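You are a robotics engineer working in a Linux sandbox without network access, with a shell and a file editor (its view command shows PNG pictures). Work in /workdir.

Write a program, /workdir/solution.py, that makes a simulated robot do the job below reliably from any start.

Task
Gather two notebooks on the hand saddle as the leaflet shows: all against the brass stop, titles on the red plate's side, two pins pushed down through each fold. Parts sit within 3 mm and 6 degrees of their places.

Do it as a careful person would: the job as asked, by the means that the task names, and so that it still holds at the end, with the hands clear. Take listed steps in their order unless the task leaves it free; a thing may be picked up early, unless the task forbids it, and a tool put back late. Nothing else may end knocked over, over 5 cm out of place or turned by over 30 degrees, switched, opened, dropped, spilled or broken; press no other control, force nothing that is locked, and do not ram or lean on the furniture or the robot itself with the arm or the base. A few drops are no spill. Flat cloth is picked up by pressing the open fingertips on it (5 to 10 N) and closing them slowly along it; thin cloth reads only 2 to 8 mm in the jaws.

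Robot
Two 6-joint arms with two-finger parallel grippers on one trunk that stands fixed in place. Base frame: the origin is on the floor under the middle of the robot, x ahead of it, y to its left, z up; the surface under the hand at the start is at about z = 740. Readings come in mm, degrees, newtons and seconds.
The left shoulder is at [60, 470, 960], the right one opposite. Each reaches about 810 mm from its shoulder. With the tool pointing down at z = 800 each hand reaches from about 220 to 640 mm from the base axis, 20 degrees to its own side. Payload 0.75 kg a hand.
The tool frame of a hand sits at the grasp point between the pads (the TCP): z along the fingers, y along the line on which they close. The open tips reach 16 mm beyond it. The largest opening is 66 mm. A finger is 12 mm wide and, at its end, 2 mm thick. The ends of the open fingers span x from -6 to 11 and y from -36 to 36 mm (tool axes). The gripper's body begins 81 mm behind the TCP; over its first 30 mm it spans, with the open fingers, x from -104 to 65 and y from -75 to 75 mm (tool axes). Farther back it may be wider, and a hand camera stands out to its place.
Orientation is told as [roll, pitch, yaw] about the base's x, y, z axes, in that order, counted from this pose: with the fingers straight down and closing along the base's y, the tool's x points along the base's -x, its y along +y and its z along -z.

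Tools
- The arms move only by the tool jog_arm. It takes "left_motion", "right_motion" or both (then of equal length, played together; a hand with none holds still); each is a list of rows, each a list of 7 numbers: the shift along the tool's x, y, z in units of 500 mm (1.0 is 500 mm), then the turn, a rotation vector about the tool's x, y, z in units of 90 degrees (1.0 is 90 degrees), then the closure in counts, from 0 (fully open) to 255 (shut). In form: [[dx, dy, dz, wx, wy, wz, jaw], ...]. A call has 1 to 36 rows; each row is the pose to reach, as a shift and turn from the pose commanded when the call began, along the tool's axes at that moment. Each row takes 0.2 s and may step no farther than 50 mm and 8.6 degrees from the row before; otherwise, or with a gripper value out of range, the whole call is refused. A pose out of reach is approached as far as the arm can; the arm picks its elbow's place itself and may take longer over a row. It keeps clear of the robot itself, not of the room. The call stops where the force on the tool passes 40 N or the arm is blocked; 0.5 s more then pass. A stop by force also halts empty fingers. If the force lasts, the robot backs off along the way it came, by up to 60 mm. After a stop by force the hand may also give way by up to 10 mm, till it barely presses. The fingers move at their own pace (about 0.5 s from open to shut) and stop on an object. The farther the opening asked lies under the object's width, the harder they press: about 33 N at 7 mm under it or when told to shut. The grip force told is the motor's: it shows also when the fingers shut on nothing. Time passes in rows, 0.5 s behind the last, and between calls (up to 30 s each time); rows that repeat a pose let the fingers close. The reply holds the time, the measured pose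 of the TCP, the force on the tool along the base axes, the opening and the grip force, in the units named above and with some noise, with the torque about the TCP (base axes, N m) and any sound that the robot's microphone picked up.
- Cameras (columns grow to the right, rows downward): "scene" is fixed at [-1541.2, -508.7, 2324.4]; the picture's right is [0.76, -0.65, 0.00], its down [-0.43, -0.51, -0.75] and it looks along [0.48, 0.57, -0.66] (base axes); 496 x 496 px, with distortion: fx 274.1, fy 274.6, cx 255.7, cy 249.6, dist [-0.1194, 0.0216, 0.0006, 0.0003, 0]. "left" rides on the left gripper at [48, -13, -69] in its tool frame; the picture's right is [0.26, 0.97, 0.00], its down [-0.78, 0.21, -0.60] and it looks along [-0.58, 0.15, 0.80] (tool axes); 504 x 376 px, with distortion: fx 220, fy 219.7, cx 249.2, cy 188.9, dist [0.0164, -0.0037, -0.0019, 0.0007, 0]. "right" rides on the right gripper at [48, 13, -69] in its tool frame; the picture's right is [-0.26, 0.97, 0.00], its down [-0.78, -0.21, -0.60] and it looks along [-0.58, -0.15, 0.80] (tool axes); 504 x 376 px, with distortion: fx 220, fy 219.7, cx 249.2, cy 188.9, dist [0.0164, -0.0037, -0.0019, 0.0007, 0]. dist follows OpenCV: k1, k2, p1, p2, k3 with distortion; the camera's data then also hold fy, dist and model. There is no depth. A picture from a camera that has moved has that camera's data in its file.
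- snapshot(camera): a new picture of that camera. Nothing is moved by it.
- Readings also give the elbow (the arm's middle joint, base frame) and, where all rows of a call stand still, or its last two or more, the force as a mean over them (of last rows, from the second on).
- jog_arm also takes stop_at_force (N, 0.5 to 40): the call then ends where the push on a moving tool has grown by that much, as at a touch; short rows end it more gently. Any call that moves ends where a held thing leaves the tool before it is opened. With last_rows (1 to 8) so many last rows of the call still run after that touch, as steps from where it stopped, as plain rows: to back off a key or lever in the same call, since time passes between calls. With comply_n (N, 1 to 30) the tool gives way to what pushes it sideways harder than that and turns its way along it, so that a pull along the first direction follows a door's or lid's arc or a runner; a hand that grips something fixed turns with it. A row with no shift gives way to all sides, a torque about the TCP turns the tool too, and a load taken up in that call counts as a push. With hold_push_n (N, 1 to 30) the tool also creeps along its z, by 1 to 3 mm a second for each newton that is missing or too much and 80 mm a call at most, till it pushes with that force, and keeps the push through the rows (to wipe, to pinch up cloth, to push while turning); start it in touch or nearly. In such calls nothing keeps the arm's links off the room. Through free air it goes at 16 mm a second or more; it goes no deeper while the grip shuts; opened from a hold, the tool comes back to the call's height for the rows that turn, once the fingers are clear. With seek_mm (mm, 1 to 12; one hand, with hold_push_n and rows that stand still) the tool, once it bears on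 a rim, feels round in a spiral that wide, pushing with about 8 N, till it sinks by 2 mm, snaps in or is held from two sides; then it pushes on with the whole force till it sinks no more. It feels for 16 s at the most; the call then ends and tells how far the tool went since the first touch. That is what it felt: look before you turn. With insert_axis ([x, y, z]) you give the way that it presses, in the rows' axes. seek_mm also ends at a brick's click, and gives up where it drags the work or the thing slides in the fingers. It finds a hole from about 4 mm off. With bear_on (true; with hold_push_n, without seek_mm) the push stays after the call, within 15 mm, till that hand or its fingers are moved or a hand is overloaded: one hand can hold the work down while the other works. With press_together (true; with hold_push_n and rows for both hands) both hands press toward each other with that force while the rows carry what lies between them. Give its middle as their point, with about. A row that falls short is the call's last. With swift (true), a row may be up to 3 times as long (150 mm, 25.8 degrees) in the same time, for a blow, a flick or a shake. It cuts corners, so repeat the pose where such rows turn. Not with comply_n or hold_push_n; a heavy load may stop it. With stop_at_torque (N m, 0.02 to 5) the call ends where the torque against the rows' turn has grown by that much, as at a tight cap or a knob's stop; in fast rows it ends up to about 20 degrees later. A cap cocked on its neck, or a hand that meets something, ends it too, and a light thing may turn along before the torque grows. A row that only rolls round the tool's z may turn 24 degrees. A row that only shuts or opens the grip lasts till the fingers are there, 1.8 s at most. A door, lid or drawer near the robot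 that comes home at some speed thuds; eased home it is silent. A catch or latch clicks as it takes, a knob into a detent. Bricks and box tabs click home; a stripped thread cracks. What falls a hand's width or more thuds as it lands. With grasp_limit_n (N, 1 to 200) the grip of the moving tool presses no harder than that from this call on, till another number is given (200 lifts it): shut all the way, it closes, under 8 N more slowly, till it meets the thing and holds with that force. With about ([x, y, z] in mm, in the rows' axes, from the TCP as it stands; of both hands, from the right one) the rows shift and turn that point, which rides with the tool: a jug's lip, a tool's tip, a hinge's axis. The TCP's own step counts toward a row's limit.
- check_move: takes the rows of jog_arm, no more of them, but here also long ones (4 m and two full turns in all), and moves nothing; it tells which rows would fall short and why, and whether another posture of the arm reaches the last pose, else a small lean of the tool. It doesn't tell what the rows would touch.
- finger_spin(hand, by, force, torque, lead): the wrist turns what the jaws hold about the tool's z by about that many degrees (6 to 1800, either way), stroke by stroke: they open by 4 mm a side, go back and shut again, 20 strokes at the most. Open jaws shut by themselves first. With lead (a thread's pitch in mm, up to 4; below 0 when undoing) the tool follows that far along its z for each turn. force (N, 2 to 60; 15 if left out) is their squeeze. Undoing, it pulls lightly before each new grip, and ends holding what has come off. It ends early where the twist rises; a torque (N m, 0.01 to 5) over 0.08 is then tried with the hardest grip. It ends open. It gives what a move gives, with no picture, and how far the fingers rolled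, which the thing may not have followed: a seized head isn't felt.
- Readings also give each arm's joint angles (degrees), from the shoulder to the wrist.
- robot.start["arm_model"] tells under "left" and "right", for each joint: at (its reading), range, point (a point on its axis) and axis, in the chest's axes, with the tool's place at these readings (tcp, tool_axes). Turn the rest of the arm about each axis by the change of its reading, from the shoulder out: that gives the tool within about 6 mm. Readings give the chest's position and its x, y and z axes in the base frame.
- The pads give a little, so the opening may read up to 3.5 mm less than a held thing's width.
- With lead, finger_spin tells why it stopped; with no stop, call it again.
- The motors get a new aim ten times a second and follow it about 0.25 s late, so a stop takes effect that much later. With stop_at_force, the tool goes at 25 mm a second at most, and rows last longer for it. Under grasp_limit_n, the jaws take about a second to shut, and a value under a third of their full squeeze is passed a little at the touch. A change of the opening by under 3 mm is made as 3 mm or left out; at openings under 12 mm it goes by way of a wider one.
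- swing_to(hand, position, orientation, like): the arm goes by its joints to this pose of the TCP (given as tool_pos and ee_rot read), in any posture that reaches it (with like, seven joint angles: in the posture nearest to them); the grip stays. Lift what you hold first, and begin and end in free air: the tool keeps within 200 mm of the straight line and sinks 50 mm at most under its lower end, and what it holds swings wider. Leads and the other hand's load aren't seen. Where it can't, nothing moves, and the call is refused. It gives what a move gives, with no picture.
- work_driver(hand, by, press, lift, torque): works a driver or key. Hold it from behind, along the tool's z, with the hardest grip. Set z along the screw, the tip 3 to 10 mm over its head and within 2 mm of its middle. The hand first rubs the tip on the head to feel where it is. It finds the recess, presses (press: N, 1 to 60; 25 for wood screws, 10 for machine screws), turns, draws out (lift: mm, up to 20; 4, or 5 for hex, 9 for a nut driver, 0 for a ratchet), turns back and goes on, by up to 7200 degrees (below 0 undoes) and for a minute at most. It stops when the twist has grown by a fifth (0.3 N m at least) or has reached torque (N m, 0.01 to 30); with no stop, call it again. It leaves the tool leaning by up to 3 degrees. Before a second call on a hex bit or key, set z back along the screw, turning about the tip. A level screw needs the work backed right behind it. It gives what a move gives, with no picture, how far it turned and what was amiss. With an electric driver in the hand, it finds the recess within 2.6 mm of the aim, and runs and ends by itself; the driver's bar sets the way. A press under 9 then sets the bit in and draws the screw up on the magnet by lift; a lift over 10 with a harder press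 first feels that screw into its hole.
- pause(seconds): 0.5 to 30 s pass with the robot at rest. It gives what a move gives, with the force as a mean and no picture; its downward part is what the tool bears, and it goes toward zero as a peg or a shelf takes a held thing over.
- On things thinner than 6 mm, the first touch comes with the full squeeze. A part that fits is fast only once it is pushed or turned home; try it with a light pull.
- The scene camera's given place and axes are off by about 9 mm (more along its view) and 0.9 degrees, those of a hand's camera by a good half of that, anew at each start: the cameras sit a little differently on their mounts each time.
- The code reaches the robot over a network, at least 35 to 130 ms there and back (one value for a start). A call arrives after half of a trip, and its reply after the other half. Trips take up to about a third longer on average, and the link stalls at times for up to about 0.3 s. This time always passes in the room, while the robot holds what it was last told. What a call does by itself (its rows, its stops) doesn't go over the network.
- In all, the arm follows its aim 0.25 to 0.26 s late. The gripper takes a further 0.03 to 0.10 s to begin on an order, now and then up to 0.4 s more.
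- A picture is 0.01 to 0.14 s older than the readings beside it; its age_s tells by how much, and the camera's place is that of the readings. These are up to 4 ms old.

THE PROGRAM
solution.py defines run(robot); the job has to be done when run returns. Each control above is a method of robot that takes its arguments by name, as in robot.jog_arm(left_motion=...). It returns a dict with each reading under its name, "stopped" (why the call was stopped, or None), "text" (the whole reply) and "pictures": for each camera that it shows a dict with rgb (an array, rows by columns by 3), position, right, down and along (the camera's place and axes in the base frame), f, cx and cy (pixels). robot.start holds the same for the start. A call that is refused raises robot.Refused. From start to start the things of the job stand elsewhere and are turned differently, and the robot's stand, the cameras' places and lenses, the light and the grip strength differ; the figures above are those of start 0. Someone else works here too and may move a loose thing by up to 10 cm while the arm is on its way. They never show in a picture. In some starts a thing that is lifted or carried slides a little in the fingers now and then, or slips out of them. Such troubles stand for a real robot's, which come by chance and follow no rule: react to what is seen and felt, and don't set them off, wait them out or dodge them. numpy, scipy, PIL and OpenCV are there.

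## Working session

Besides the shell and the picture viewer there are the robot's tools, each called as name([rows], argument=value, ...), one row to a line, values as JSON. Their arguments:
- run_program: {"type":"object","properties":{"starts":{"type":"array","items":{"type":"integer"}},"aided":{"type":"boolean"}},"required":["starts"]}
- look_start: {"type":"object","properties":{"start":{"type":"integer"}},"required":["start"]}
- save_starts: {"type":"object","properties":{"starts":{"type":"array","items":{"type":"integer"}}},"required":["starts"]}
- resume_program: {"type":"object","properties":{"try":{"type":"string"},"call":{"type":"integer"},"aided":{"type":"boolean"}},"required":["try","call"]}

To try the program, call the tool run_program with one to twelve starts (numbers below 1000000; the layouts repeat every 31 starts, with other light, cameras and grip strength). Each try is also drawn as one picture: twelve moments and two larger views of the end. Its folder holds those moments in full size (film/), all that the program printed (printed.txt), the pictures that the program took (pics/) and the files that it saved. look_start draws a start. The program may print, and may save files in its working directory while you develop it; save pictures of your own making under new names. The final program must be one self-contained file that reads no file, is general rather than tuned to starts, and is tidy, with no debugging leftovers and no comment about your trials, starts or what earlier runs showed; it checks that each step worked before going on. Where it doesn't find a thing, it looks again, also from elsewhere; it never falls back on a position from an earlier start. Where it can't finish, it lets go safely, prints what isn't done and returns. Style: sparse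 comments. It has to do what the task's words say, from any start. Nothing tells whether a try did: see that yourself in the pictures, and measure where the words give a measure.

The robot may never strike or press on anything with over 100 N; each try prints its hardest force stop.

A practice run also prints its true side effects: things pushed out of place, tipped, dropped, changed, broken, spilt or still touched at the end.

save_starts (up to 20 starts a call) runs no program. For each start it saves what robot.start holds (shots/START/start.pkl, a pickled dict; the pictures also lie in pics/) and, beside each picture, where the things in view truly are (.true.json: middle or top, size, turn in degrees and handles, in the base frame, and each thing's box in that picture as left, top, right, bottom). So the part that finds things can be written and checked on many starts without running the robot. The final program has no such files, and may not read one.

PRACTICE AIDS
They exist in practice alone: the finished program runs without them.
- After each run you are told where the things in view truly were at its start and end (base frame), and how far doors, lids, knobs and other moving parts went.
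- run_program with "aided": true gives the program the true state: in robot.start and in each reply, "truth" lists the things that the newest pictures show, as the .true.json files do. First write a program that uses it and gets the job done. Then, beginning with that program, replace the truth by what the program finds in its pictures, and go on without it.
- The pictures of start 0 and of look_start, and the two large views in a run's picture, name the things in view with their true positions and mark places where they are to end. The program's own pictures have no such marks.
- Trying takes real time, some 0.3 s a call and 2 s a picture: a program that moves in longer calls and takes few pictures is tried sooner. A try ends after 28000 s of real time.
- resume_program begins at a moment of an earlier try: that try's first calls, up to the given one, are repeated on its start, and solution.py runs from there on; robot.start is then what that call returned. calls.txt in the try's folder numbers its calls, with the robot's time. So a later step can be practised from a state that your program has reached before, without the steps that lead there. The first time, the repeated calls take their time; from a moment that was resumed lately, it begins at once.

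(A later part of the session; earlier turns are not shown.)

View /tmp/a.png

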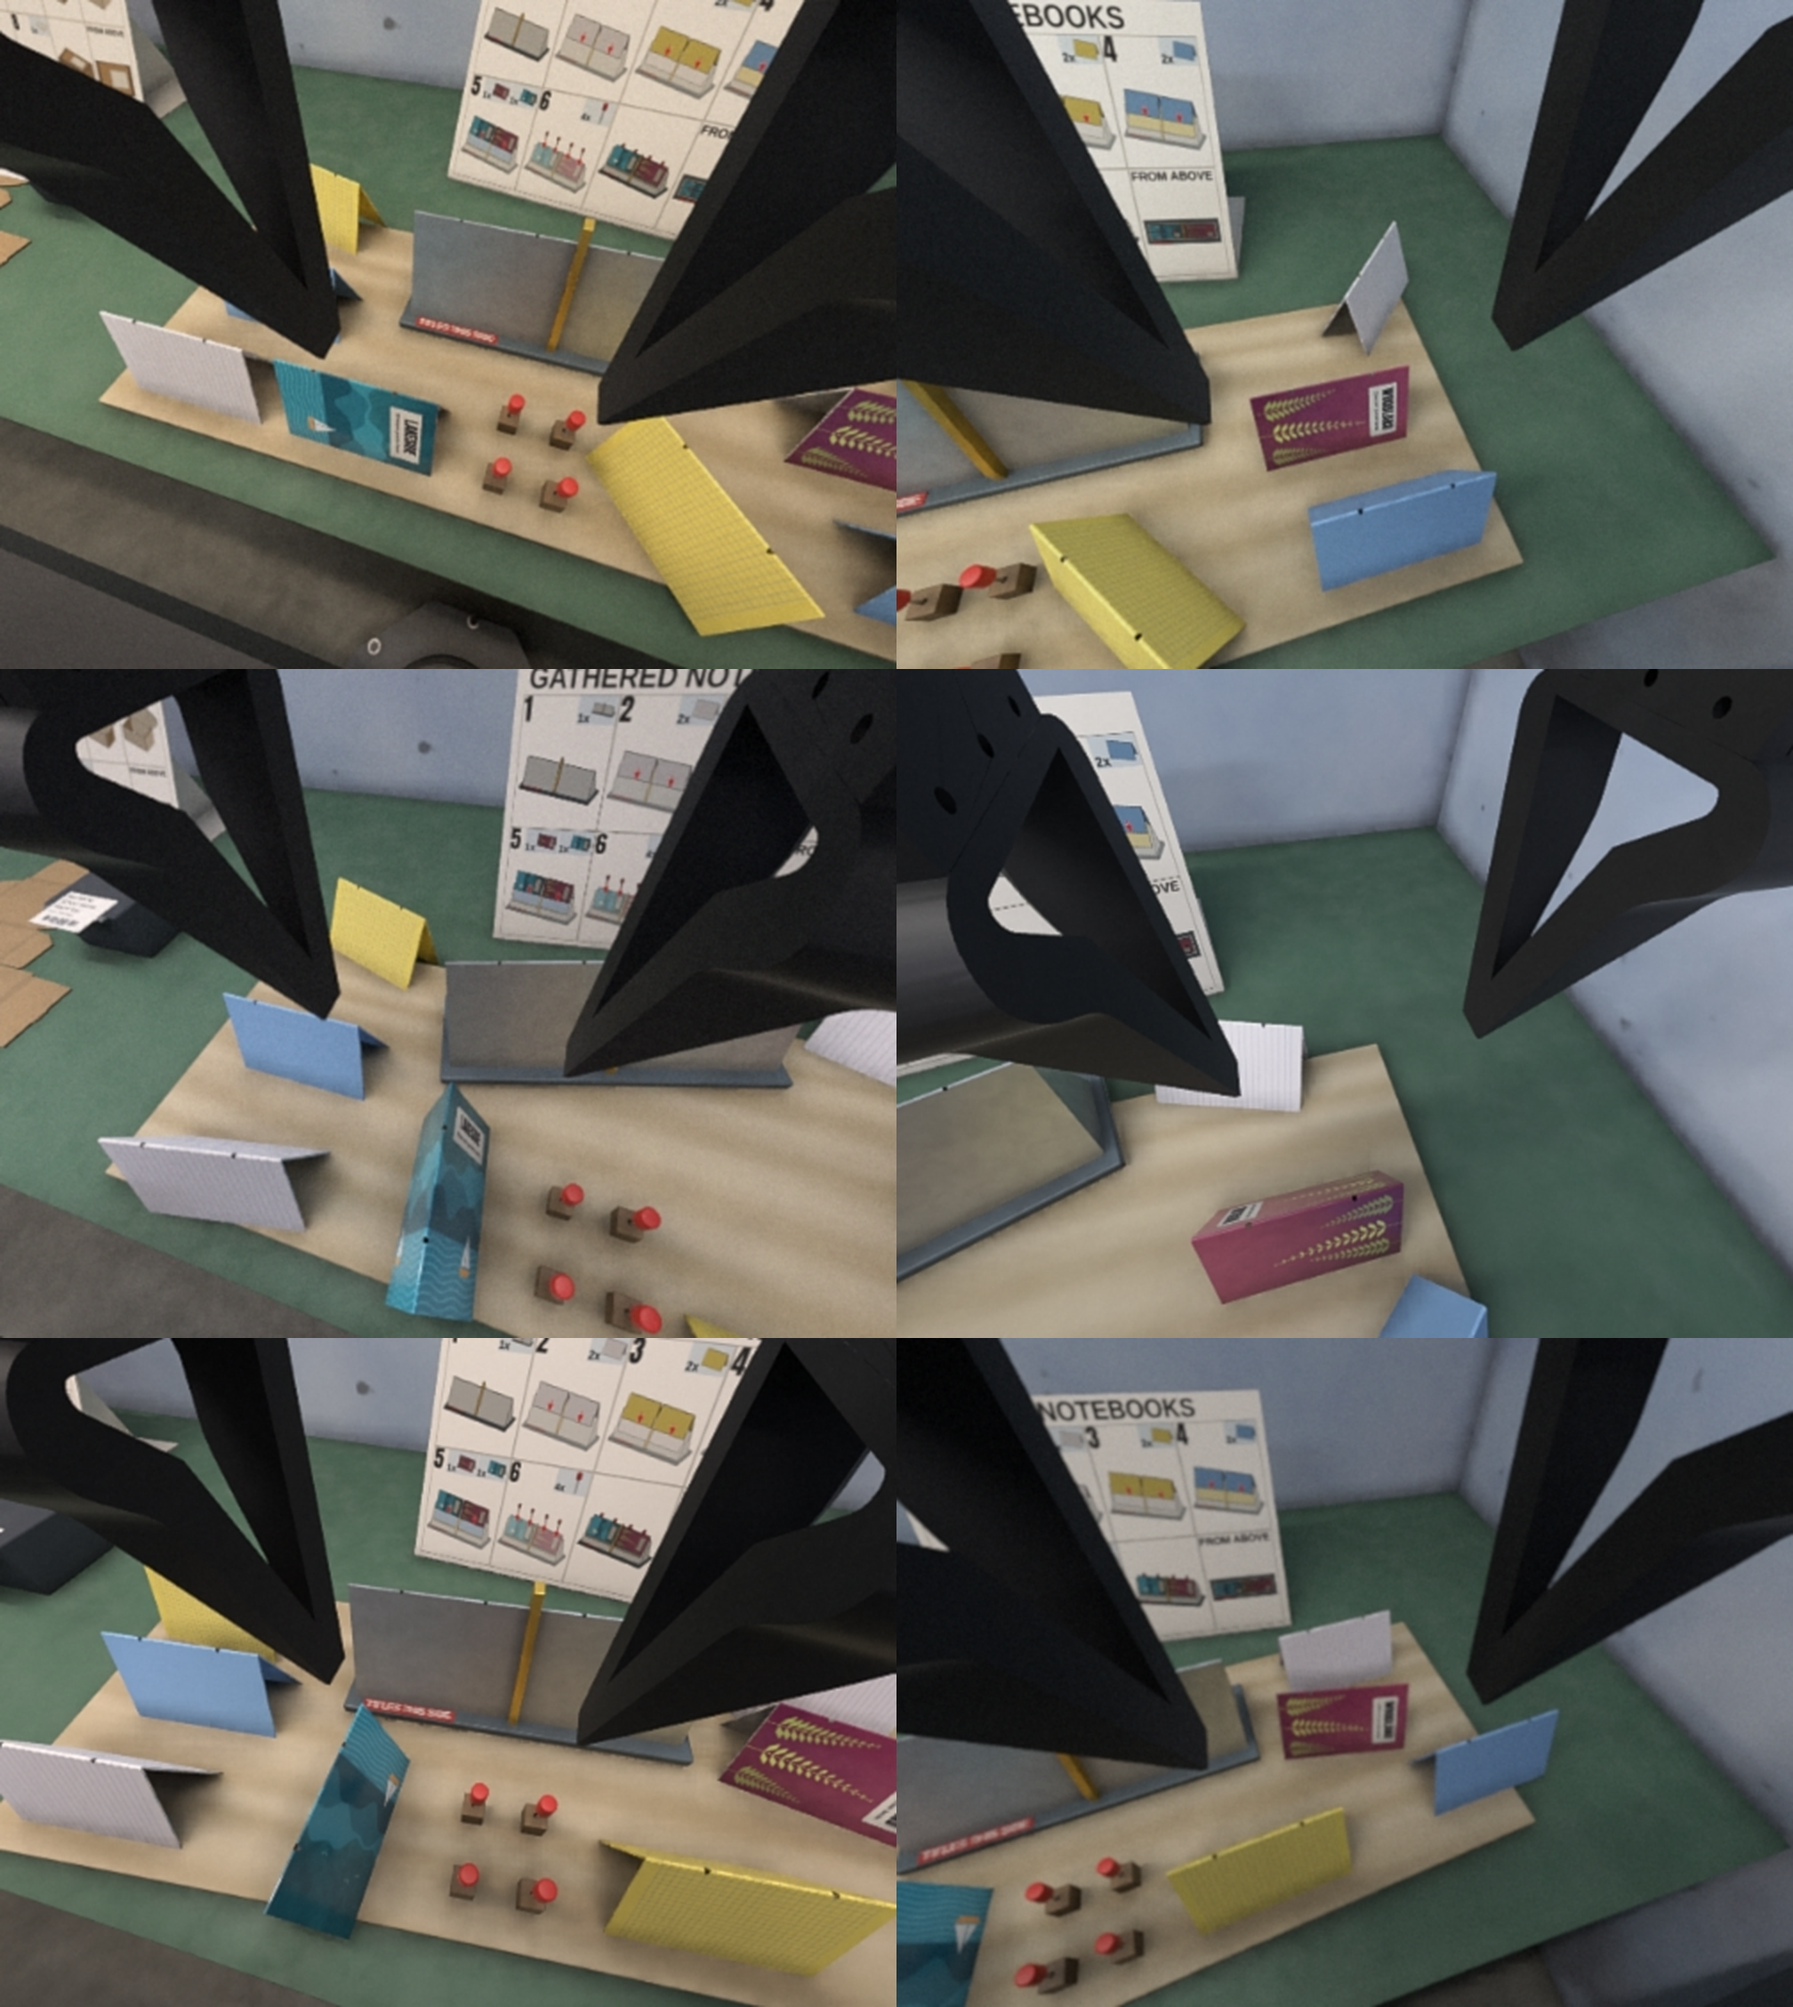

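```bash
cd /workdir; cat > stats.py <<'E'
import json,glob,pickle
def things(s):
    allt={}
    for c in ('scene','left','right'):
        for x in json.load(open(f'shots/{s}/pics/000_{c}.true.json'))['things']:
            allt[(x['name'],tuple(x['centre']))]=x
    return list(allt.values())
if __name__=='__main__':
  for s in range(31):
    d=pickle.load(open(f'shots/{s}/start.pkl','rb'))
    o=[]
    for x in things(s):
        if 'pin' in x['name']: continue
        n=x['name'].split()
        n=n[1][:2].upper() if n[0]=='gathering' else n[0][0]
        o.append(f"{n}{int(x['centre'][0])},{int(x['centre'][1])},{int(x['yaw'])}"+(f"/t{x['tilt']}" if x['tilt'] else ''))
    print(s,' '.join(o))
E
python3 stats.py; python3 - <<'E'
import pickle
for s in range(31):
    d=pickle.load(open(f'/workdir/shots/{s}/start.pkl','rb'))
    p=d['pictures']
    print(s,d['left_tool_pos'],d['right_tool_pos'],p['scene']['position'],p['scene']['rgb'].shape[:2],p['scene']['f'],p['left']['rgb'].shape[:2],p['left']['f'],p['right']['f'], 'head' if 'head pan, tilt' in d else '')
E
```

```text
0 SA511,14,-89 w342,332,-89 w601,-355,-39 y341,-108,42 y594,333,75 b447,303,-89 b350,-308,-89 t344,162,-89 p455,-277,-89 BO451,13,-89
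1 SA541,4,105 w312,288,-80 w603,-272,71/t11 y286,-140,-92/t11 y613,280,70/t11 b441,286,-90 b323,-347,-54 t344,112,9 p441,-312,88 BO440,-4,-90
2 SA522,53,-85 w330,357,-85 w591,-233,-85 y370,-111,-85 y526,378,88 b437,336,-85 b409,-350,95 t351,164,-179 p496,-216,-99 BO462,47,-85
3 SA505,-41,-92 w343,345,-83 w609,-333,114/t11 y357,-183,-20 y615,313,-77/t11 b470,301,59 b331,-356,-92 t371,89,69 p437,-329,-92 BO445,-40,-92
4 SA497,-80,-85 w342,315,-90 w615,-347,178/t9 y325,-162,-135 y595,343,49 b448,335,113 b340,-325,-90 t370,141,-90 p461,-340,-74 BO446,-5,-90
5 SA578,67,118 w374,365,-88 w623,-238,-92 y383,-79,85 y646,410,-82/t11 b504,438,101 b361,-316,-70 t333,169,-97/t11 p513,-349,-60 BO488,48,-88
6 SA599,48,-102 w416,346,-91 w633,-271,-124 y402,-69,169 y628,352,-86 b520,315,-91 b427,-329,-96 t405,125,-14 p515,-265,-91 BO518,25,-91
7 SA509,23,-92 w353,393,99 w616,-261,-20/t8 y339,-120,-92 y610,363,-24 b461,315,-92 b321,-361,-93 t367,168,-12 p436,-304,91 BO450,25,-92
8 SA560,42,-90 w395,362,-90 w649,-304,155 y395,-108,-90 y641,305,90/t11 b500,332,-90 b370,-325,114 t395,192,-90 p493,-214,73 BO500,42,-90
9 SA538,-16,-70 w346,304,-91 w589,-259,178 y336,-166,-91 y574,338,-142 b450,272,-91 b329,-365,-114 t302,134,102 p457,-331,-88 BO444,-18,-91
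10 SA549,0,-91 w376,323,-108 w634,-295,-85/t11 y370,-143,23 y641,350,-137 b500,311,-75 b371,-352,-96 t400,135,43 p482,-288,-91 BO489,2,-91
11 SA559,39,72 w346,364,-91 w565,-273,78 y340,-106,-91 y565,309,126 b450,333,-91 b322,-315,-119 t334,205,102 p456,-251,86 BO447,43,-91
12 SA511,60,-89 w328,403,135 w576,-210,18 y351,-68,-153 y579,435,178 b556,322,-17 b336,-331,-79 t331,249,-155 p455,-231,-89 BO451,59,-89
13 SA490,19,100 w291,376,-94/t11 w581,-369,-178 y336,-141,-90 y566,256,174 b514,385,-10 b418,-373,-2 t312,208,91 p483,-240,89 BO442,9,-90
14 SA646,137,-96 w456,427,-91 w674,-274,-49 y451,-43,-91 y679,430,-95 b561,396,-91 b431,-268,121 t450,235,-71 p555,-184,-91 BO558,106,-91
15 SA543,41,-109 w321,342,-90 w590,-347,-165 y354,-108,119 y583,382,-162 b427,313,-90 b321,-387,-93 t335,143,141 p430,-267,-90 BO428,23,-90
16 SA500,7,-92 w344,331,-92 w602,-234,86/t11 y331,-139,-92 y616,267,-80/t11 b488,347,-123 b311,-399,57 t325,148,-16 p453,-333,65 BO440,8,-92
17 SA596,67,-87 w314,261,-81/t11 w602,-293,-102 y367,-144,-176 y595,411,7 b456,351,99 b359,-317,112 t460,186,-98 p489,-261,-87 BO475,29,-87
18 SA568,19,118 w386,357,-91 w634,-251,79/t11 y378,-113,-91 y625,304,58 b490,325,-91 b375,-283,-91 t369,191,-100 p476,-367,87 BO486,35,-91
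19 SA487,82,94 w325,402,-65 w617,-273,54/t9 y328,-75,-100 y553,333,-91 b448,334,-91 b315,-247,64 t358,170,-104 p470,-328,75 BO444,44,-91
20 SA501,8,-92 w350,335,-92 w571,-374,-16 y330,-135,-92 y569,375,-68 b453,300,-92 b303,-370,105 t320,153,-80 p429,-279,-92 BO441,11,-92
21 SA527,-24,-93 w358,305,51 w605,-253,173 y354,-166,-93 y581,311,-85 b481,268,-93 b363,-329,78 t369,134,-93 p533,-393,-123 BO467,-21,-93
22 SA511,68,-89 w334,435,-92 w589,-226,-48 y332,-82,68 y590,366,-157 b434,446,83 b361,-275,76 t349,207,107 p456,-223,-89 BO451,67,-89
23 SA567,68,-86 w338,384,89/t11 w609,-179,-86 y413,-93,-86 y633,312,-155 b516,439,-23 b425,-263,-86 t376,196,141 p528,-225,-86 BO507,64,-86
24 SA545,62,66 w317,384,80 w608,-295,-131 y357,-124,-103 y586,354,-103 b444,332,-88 b370,-257,-173 t320,186,117 p477,-380,-80 BO462,23,-87
25 SA509,48,-88 w333,362,-88 w604,-313,43 y329,-123,-84 y607,418,117/t11 b481,438,-83 b356,-278,-88 t339,192,-88 p460,-244,-88 BO449,46,-88
26 SA547,-29,80 w382,378,125 w616,-322,-168 y352,-119,111 y628,288,1 b548,400,160 b381,-312,-91 t388,158,-91 p487,-284,-91 BO491,6,-91
27 SA518,49,-94 w365,331,-100 w545,-243,-94 y333,-83,-160 y606,327,110 b477,342,-94 b333,-260,-94 t380,180,179 p440,-236,-94 BO458,53,-94
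28 SA501,-20,-90 w335,347,78 w566,-312,159 y352,-119,172 y620,286,-51/t8 b441,270,-90 b336,-340,-90 t333,99,-127 p441,-310,-90 BO441,-20,-90
29 SA519,15,-88 w342,328,-88 w589,-315,106 y367,-134,-167 y620,365,-14/t8 b433,346,98 b371,-362,-105 t338,137,-1 p471,-277,-88 BO460,13,-88
30 SA522,12,-91 w352,419,82 w593,-316,-54 y340,-120,-105 y590,245,-179 b468,303,-91 b327,-319,-99 t331,158,64 p447,-255,95 BO462,14,-91
0 [282.4, 56.8, 1043.8] [332.8, -252.2, 1074.1] [-1541.2  -508.7  2324.4] (496, 496) 274.1 (376, 504) 220.0 220.0 
1 [341.4, 89.3, 1042.9] [442.8, -335.7, 1049.4] [-128.8    3.7 1483.9] (496, 496) 232.3 (376, 504) 220.0 220.0 head
2 [343.5, 80.1, 1020.3] [313.2, -162.9, 1103.9] [-523.3 2485.5 2188.6] (496, 496) 259.0 (376, 504) 220.0 220.0 
3 [351.8, 5.9, 996.6] [286.8, -207.3, 1123.8] [-1762.5  -265.3  2335.7] (496, 496) 274.0 (376, 504) 220.0 220.0 
4 [351.8, 12.6, 997.1] [292.1, -199.3, 1111.1] [-952.2 3545.6 1484.2] (496, 496) 395.4 (376, 504) 220.0 220.0 
5 [325.6, 136.1, 1041.0] [315.1, -160.1, 1104.2] [-599.5 2431.4 2261.5] (496, 496) 268.5 (376, 504) 220.0 220.0 
6 [276.7, 82.2, 1050.0] [353.3, -222.5, 1025.1] [-1221.9  2352.9  2132.8] (496, 496) 333.0 (376, 504) 220.0 220.0 
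7 [337.7, 102.5, 1025.2] [301.7, -183.8, 1091.9] [-678.4 2905.6 2144.9] (496, 496) 324.0 (376, 504) 220.0 220.0 
8 [337.5, 103.0, 1031.4] [315.7, -158.1, 1029.5] [-318.1 2363.6 2267.1] (496, 496) 254.2 (376, 504) 220.0 220.0 
9 [346.9, 61.2, 997.3] [322.6, -266.2, 1097.5] [-996.8 3424.6 1895. ] (496, 496) 407.7 (376, 504) 220.0 220.0 
10 [336.7, 103.9, 1035.5] [337.5, -245.9, 1079.8] [-648.  2873.9 2134.6] (496, 496) 327.2 (376, 504) 220.0 220.0 
11 [275.0, 89.4, 1056.7] [345.8, -234.6, 1079.0] [-1814.9  2088.3  1974.8] (496, 496) 294.3 (376, 504) 220.0 220.0 
12 [336.8, 105.4, 997.5] [304.1, -179.6, 1087.7] [-1051.   2769.1  2282.6] (496, 496) 371.4 (376, 504) 220.0 220.0 
13 [343.0, 79.2, 997.8] [347.3, -232.0, 1074.9] [-129.2    4.7 1483.6] (496, 496) 287.6 (376, 504) 220.0 220.0 head
14 [310.0, 170.3, 1054.8] [267.3, -109.0, 1081.1] [-670.5 2445.4 2203.5] (496, 496) 272.5 (376, 504) 220.0 220.0 
15 [347.7, 59.6, 1035.7] [289.8, -202.1, 1120.1] [-605.2 2438.8 2254. ] (496, 496) 267.2 (376, 504) 220.0 220.0 
16 [350.3, 35.8, 996.4] [329.7, -257.0, 1061.3] [-989.3 3415.5 1903.6] (496, 496) 405.2 (376, 504) 220.0 220.0 
17 [282.3, 59.5, 1057.5] [344.5, -236.2, 1030.7] [-762.  2497.5 2152.2] (496, 496) 277.5 (376, 504) 220.0 220.0 
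18 [277.6, 79.9, 1063.5] [309.4, -170.7, 1101.6] [-1122.8  2334.9  2149.9] (496, 496) 327.8 (376, 504) 220.0 220.0 
19 [335.3, 111.0, 1028.3] [363.0, -205.3, 1047.2] [-1831.7  2440.7  2191.3] (496, 496) 382.0 (376, 504) 220.0 220.0 
20 [345.8, 68.0, 996.6] [290.9, -201.2, 1126.4] [-599.3 2397.4 2288.9] (496, 496) 268.1 (376, 504) 220.0 220.0 
21 [345.8, 64.6, 997.1] [394.8, -292.3, 1028.0] [-1205.9  2759.2  2230.4] (496, 496) 396.2 (376, 504) 220.0 220.0 
22 [330.5, 124.8, 1047.4] [325.5, -135.1, 1056.7] [-808.7 2407.6 2258.8] (496, 496) 279.8 (376, 504) 220.0 220.0 
23 [336.5, 107.4, 997.7] [330.7, -122.8, 1021.5] [-497.3 2579.6 2046.7] (496, 496) 252.8 (376, 504) 220.0 220.0 
24 [277.7, 78.5, 1059.9] [302.6, -183.2, 1087.3] [-434.9 3055.4 1838.6] (496, 496) 303.9 (376, 504) 220.0 220.0 
25 [326.4, 133.5, 998.3] [359.1, -212.7, 1048.0] [-1055.2  2779.1  2274.3] (496, 496) 368.8 (376, 504) 220.0 220.0 
26 [348.4, 53.5, 1030.3] [327.0, -260.6, 1092.1] [-1005.9  2383.9  2143.3] (496, 496) 306.1 (376, 504) 220.0 220.0 
27 [323.7, 141.0, 1056.4] [356.8, -216.6, 1040.8] [-1427.   2105.2  2308.2] (496, 496) 281.1 (376, 504) 220.0 220.0 
28 [345.3, 70.6, 997.0] [299.7, -186.9, 1095.2] [-1492.4  -508.8  2335.2] (496, 496) 278.4 (376, 504) 220.0 220.0 
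29 [340.2, 92.6, 997.9] [354.0, -221.4, 1043.2] [-1394.6  3121.   2321.8] (496, 496) 490.8 (376, 504) 220.0 220.0 
30 [345.9, 63.2, 996.9] [336.1, -248.0, 1045.2] [-910.3 3449.3 1874.4] (496, 496) 399.8 (376, 504) 220.0 220.0 
```

```bash
mkdir -p /workdir/dev; cd /workdir; cat > dev/base.py <<'E'
import numpy as np, cv2, pickle
from scipy.spatial.transform import Rotation as Rot
R0=np.diag([-1.,1,-1])
def T(R=np.eye(3),p=(0,0,0)):
    M=np.eye(4); M[:3,:3]=R; M[:3,3]=p; return M
def rpy(r,p,y): return Rot.from_euler('xyz',[r,p,y],degrees=True).as_matrix()@R0
def read(rep,h): return T(rpy(*rep[h+'_ee_rot']),rep[h+'_tool_pos'])
class Bot:
    def __init__(s,robot):
        s.r=robot; s.last=robot.start; s.jaw={'left':0,'right':0}; s.log=[]
        s.cmd={h:read(s.last,h) for h in s.jaw}
    def rows(s,h,goal,jaw,mm=30,deg=7,hold=0):
        D=np.linalg.inv(s.cmd[h])@goal
        w=Rot.from_matrix(D[:3,:3]).as_rotvec(degrees=True)
        n=max(1,int(np.ceil(max(np.linalg.norm(D[:3,3])/mm,np.linalg.norm(w)/deg))))
        r=[list(D[:3,3]*k/n/500)+list(w*k/n/90)+[jaw] for k in range(1,n+1)]
        return r+[r[-1]]*hold
    def go(s,h,goal,jaw=None,mm=30,deg=7,hold=0,show=False,**kw):
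        if jaw is not None: s.jaw[h]=jaw
        rows=s.rows(h,goal,s.jaw[h],mm,deg,hold)
        s.last=s.r.jog_arm(**{h+'_motion':[[float(v) for v in r] for r in rows]},**kw)
        s.cmd[h]=goal.copy()
        if show: print(s.last['text'])
        m=read(s.last,h)
        print(h,'goal',goal[:3,3].round(1),'err',(m[:3,3]-goal[:3,3]).round(1),Rot.from_matrix(m[:3,:3]@goal[:3,:3].T).as_rotvec(degrees=True).round(1),'F',s.last[h+'_wrist_force'],'open',s.last[h+'_opening'],s.last[h+'_finger_force'],s.last['stopped'],list(s.last.get('pictures',{})))
        s.log.append(('go',h,goal,s.last))
        return s.last
    def snap(s,h):
        rep=s.r.snapshot(camera=h); s.log.append(('snap',h,None,rep)); return rep
    def save(s): pickle.dump([('start',None,None,dict(s.r.start))]+[(a,b,c,dict(d)) for a,b,c,d in s.log],open('log.pkl','wb'))
E
cat > dev/e1.py <<'E'
def run(robot):
    b=Bot(robot)
    print(robot.check_move(left_motion=[[-0.6,0,0,0,0,0,0]]))
    b.go('left',T(rpy(0,-50,-20),(560,90,1060)),show=True)
    r=b.snap('left'); print(r['text'],list(r))
    b.go('left',T(rpy(0,-60,-20),(640,60,1010)))
    b.snap('left')
    b.go('left',T(rpy(0,-60,-20),(640,-10,1010)))
    b.snap('left')
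    b.go('left',T(rpy(0,-10,0),(450,90,960)))
    b.snap('left')
    b.go('left',T(rpy(0,-20,-20),(470,30,930)))
    b.snap('left')
    b.go('left',T(rpy(0,0,0),(330,20,880)))
    b.snap('left')
    b.go('left',T(rpy(0,0,0),(330,20,880)),jaw=255,hold=4)
    b.snap('left')
    b.save()
E
cat dev/base.py dev/e1.py > solution.py
```

```text
(no output)
```

run_program(starts=[0], aided=true)

```text
start 0: the program ran to its end; ended at 14 s after 15 calls; force stops 0; side effects: none; picture: runs/004_start0/film.png
truly, at the start (base frame, mm): gathering saddle middle [511.0, 14.0, 824.0], turned -89.0 degrees; white folded section middle [342.0, 332.0, 795.0], turned -89.0 degrees; white folded section middle [601.0, -355.0, 795.0], turned -39.0 degrees; yellow folded section middle [341.0, -108.0, 795.0], turned 42.0 degrees; yellow folded section middle [594.0, 333.0, 795.0], turned 75.0 degrees; blue folded section middle [447.0, 303.0, 795.0], turned -89.0 degrees; blue folded section middle [350.0, -308.0, 795.0], turned -89.0 degrees; teal folded cover middle [344.0, 162.0, 795.0], turned -89.0 degrees; purple folded cover middle [455.0, -277.0, 795.0], turned -89.0 degrees; red register pin middle [324.0, 35.0, 782.0], turned -89.0 degrees; red register pin middle [325.0, -15.0, 782.0], turned -89.0 degrees; red register pin middle [379.0, 36.0, 782.0], turned -89.0 degrees; red register pin middle [380.0, -14.0, 782.0], turned -89.0 degrees; gathering board middle [451.0, 13.0, 757.0], turned -89.0 degrees
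truly, at the end (base frame, mm): gathering saddle middle [511.0, 14.0, 824.0], turned -89.0 degrees; white folded section middle [342.0, 332.0, 795.0], turned -89.0 degrees; white folded section middle [601.0, -355.0, 795.0], turned -39.0 degrees; yellow folded section middle [341.0, -108.0, 795.0], turned 42.0 degrees; yellow folded section middle [594.0, 333.0, 795.0], turned 75.0 degrees; blue folded section middle [447.0, 303.0, 795.0], turned -89.0 degrees; blue folded section middle [350.0, -308.0, 795.0], turned -89.0 degrees; teal folded cover middle [344.0, 162.0, 795.0], turned -89.0 degrees; purple folded cover middle [455.0, -277.0, 795.0], turned -89.0 degrees; red register pin middle [324.0, 35.0, 782.0], turned -89.0 degrees; red register pin middle [325.0, -15.0, 782.0], turned -89.0 degrees; red register pin middle [379.0, 36.0, 782.0], turned -89.0 degrees; red register pin middle [380.0, -14.0, 782.0], turned -89.0 degrees; gathering board middle [451.0, 13.0, 757.0], turned -89.0 degrees
89.0, 'tilt': 0, 'foot_top_z': [752.0, 838.0]}, {'name': 'purple folded cover', 'centre': [455.0, -277.0, 795.0], 'size': [140.0, 64.0, 86.0], 'yaw': -89.0, 'tilt': 0, 'foot_top_z': [752.0, 838.0]}, {'name': 'red register pin', 'centre': [324.0, 35.0, 782.0], 'size': [13.0, 13.0, 60.0], 'yaw': -89.0, 'tilt': 3, 'foot_top_z': [751.0, 812.0]}, {'name': 'red register pin', 'centre': [325.0, -15.0, 782.0], 'size': [13.0, 13.0, 60.0], 'yaw': -89.0, 'tilt': 3, 'foot_top_z': [751.0, 813.0]}, {'name': 'red register pin', 'centre': [379.0, 36.0, 782.0], 'size': [13.0, 13.0, 60.0], 'yaw': -89.0, 'tilt': 3, 'foot_top_z': [751.0, 813.0]}, {'name': 'red register pin', 'centre': [380.0, -14.0, 782.0], 'size': [13.0, 13.0, 60.0], 'yaw': -89.0, 'tilt': 3, 'foot_top_z': [751.0, 812.0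]}, {'name': 'gathering board', 'centre': [451.0, 13.0, 757.0], 'size': [840.0, 320.0, 34.0], 'yaw': -89.0, 'tilt': 0, 'foot_top_z': [740.0, 774.0]}], 'pictures': {}}
time: 2.8
left_tool_pos: [558.8, 90.9, 1063.8]
left_ee_rot: [-1.0, -49.8, -18.9]
left_wrist_force: [-0.5, 0.5, 2.5]
left_wrist_torque: [0.06, 0.17, 0.1]
left_opening: 66.0
left_finger_force: 0.1
left_joint angles: [42.5, 25.5, 0.0, 66.8, -25.2, 42.9, 34.7]
left_elbow: [195.0, 346.0, 1204.9]
right_tool_pos: [332.5, -252.2, 1074.1]
right_ee_rot: [-0.3, 0.6, 0.1]
right_wrist_force: [0.8, 0.5, -0.1]
right_wrist_torque: [-0.01, -0.1, 0.0]
right_opening: 66.0
right_finger_force: 0.0
right_joint angles: [38.5, -1.5, 0.0, 89.2, 0.2, 93.1, 38.4]
right_elbow: [99.9, -438.2, 1261.1]
left joints allow a turn about the tool's z of: [210.0, -140.0]
chest position: [0.1, 0.0, 960.0]
chest axes: [[1.0, 0.0, 0.0], [0.0, 1.0, 0.0], [0.0, 0.0, 1.0]]
left goal [ 560.   90. 1060.] err [-1.2  0.9  3.8] [-0.5  0.4  0.3] F [-0.5, 0.5, 2.5] open 66.0 0.1 None []
taken ['stopped', 'text', 'taken', 'truth', 'pictures']
left goal [ 640.   60. 1010.] err [-3.3  0.  -1.9] [-0.1  1.   0.2] F [-6.7, 6.5, -0.4] open 66.0 0.1 None []
left goal [ 640.  -10. 1010.] err [-1.9  7.7  0.8] [-0.3  0.3  0.1] F [-4.6, 4.5, 0.8] open 66.0 0.0 None []
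left goal [450.  90. 960.] err [  0.3   5.4 -10.1] [ 0.2  0.5 -0.5] F [6.7, -8.5, -0.6] open 66.0 0.1 None []
left goal [470.  30. 930.] err [-2.  10.9  0.8] [-0.2  0.6  0.4] F [-6.8, 7.2, -0.5] open 66.0 0.0 None []
left goal [330.  20. 880.] err [ 1.7  8.1 -9.4] [ 0.7  0.1 -0.3] F [6.1, -9.6, -1.7] open 66.0 0.1 None []
left goal [330.  20. 880.] err [-0.4  8.8 -8.6] [ 0.8  0.7 -0.1] F [3.0, -7.2, -2.0] open 0.0 26.3 None []
```

```bash
cd /workdir; ls runs/004_start0 runs/004_start0/pics; head -c 600 runs/004_start0/printed.txt; cat runs/004_start0/calls.txt | cut -c1-150; cat > dev/mont.py <<'E'
import sys
from PIL import Image
def mont(files,out,sc=2,cols=2,rot=True,crop=None):
    ims=[Image.open(f).convert('RGB') for f in files]
    if rot: ims=[i.rotate(180) for i in ims]
    if crop: ims=[i.crop(crop) for i in ims]
    w,h=int(ims[0].width*sc),int(ims[0].height*sc)
    W=Image.new('RGB',(w*cols,h*((len(ims)+cols-1)//cols)))
    for i,im in enumerate(ims): W.paste(im.resize((w,h),Image.LANCZOS),(i%cols*w,i//cols*h))
    W.save(out)
if __name__=='__main__':
    mont(sys.argv[3:],'/tmp/a.png',float(sys.argv[1]),int(sys.argv[2]))
E
python3 dev/mont.py 1.8 2 $(ls runs/004_start0/pics/*left.png | sed -n '2,7p')
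```

```text
runs/004_start0:
calls.txt
film
film.png
log.pkl
pics
printed.txt
solution.py

runs/004_start0/pics:
000_left.json
000_left.png
000_right.json
000_right.png
000_scene.json
000_scene.png
003_left.json
003_left.png
005_left.json
005_left.png
008_left.json
008_left.png
010_left.json
010_left.png
012_left.json
012_left.png
015_left.json
015_left.png
017_left.json
017_left.png
{'stopped': None, 'text': 'left hand would fall short: row 1 (row 1: the arm is stretched; short by 187.0 mm and 0.0 degrees; no clear posture reaches the last pose from here)', 'left hand would fall short': 'row 1 (row 1: the arm is stretched; short by 187.0 mm and 0.0 degrees; no clear posture reaches the last pose from here)', 'truth': [{'name': 'gathering saddle', 'centre': [511.0, 14.0, 824.0], 'size': [330.0, 110.0, 144.0], 'yaw': -89.0, 'tilt': 0, 'foot_top_z': [752.0, 896.0]}, {'name': 'white folded section', 'centre': [342.0, 332.0, 795.0], 'size': [140.0, 65.0, 86.0], 'yaw': -89.0, '1 0.1 s check_move
2 2.8 s jog_arm
3 3.0 s snapshot
4 4.4 s jog_arm
5 4.5 s snapshot
6 5.7 s jog_arm
7 5.8 s snapshot
8 8.1 s jog_arm
9 8.2 s snapshot
10 9.6 s jog_arm
11 9.7 s snapshot
12 11.4 s jog_arm
13 11.5 s snapshot
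14 13.5 s jog_arm
15 13.6 s snapshot
```

View /tmp/a.png

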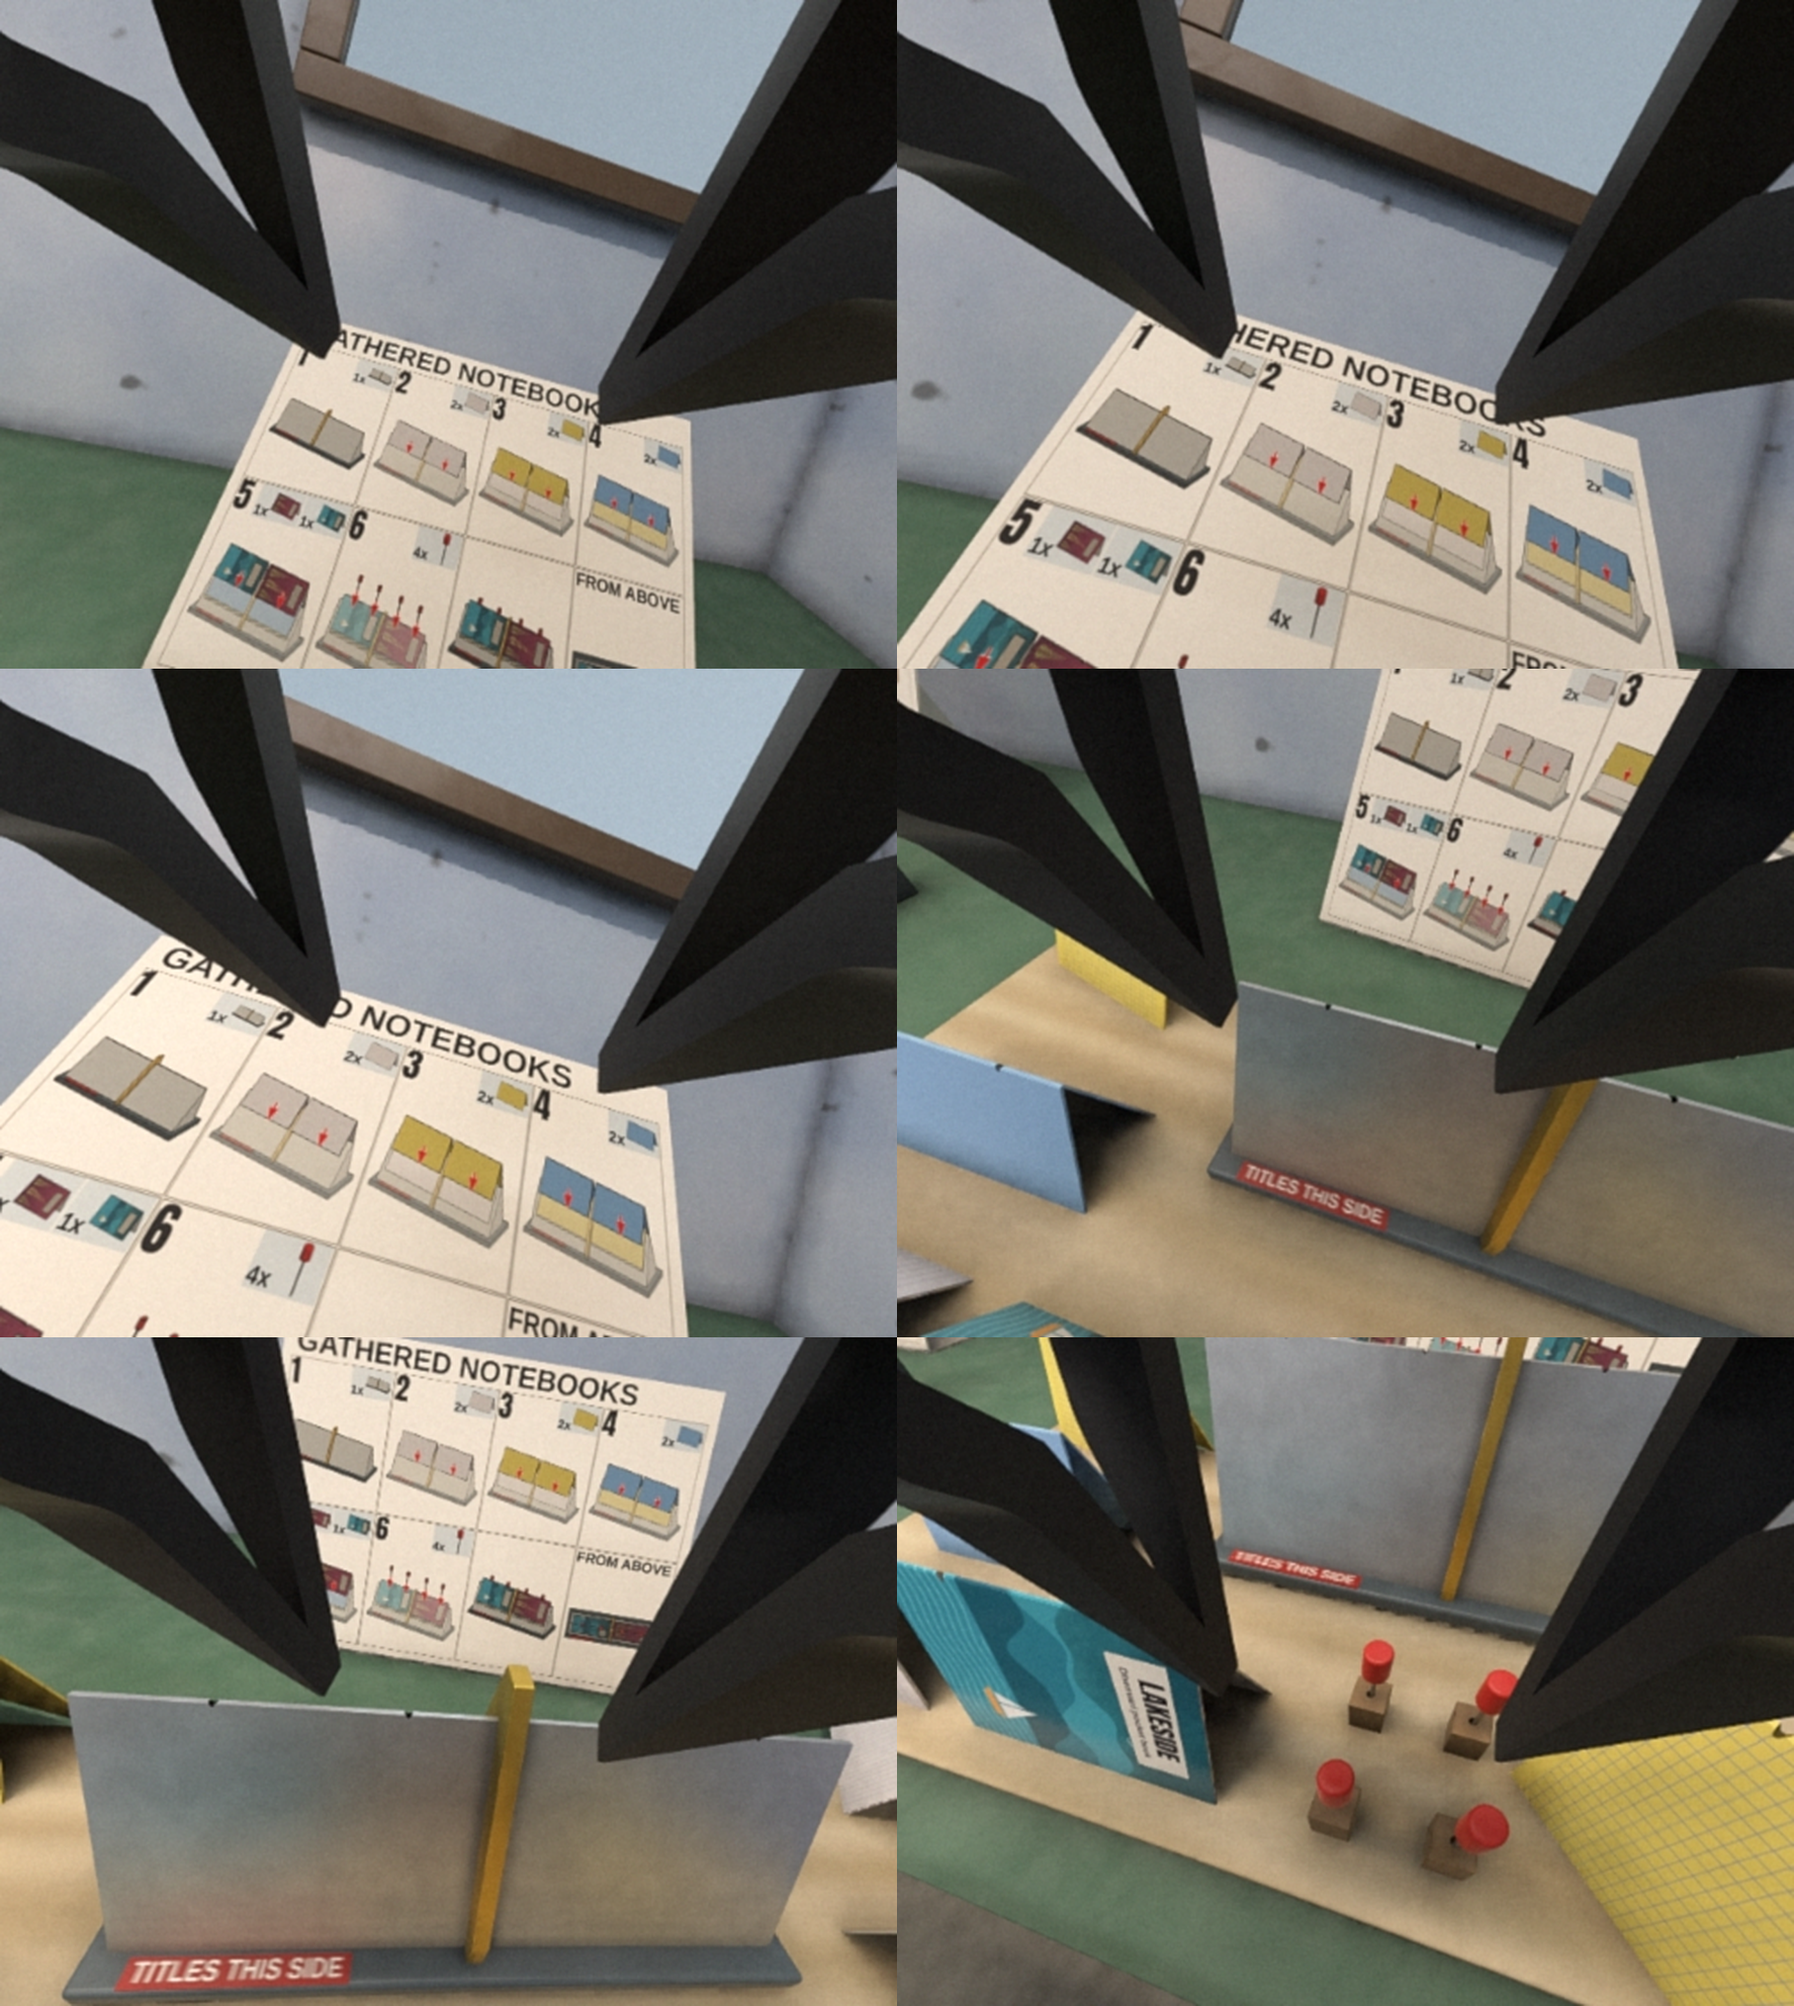

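```bash
cd /workdir; python3 - <<'E'
from PIL import Image
print(Image.open('runs/004_start0/film.png').size)
import sys; sys.path.insert(0,'dev')
from mont import mont
mont([f'shots/{s}/pics/000_left.png' for s in range(3,31)],'/tmp/a.png',1.1,7,crop=(210,0,450,190))
E
ls runs/004_start0/film
```

```text
(1280, 1000)
00_0s.png
01_0s.png
02_6s.png
03_6s.png
04_6s.png
05_6s.png
06_11s.png
07_11s.png
08_11s.png
09_11s.png
10_14s.png
11_14s.png
```

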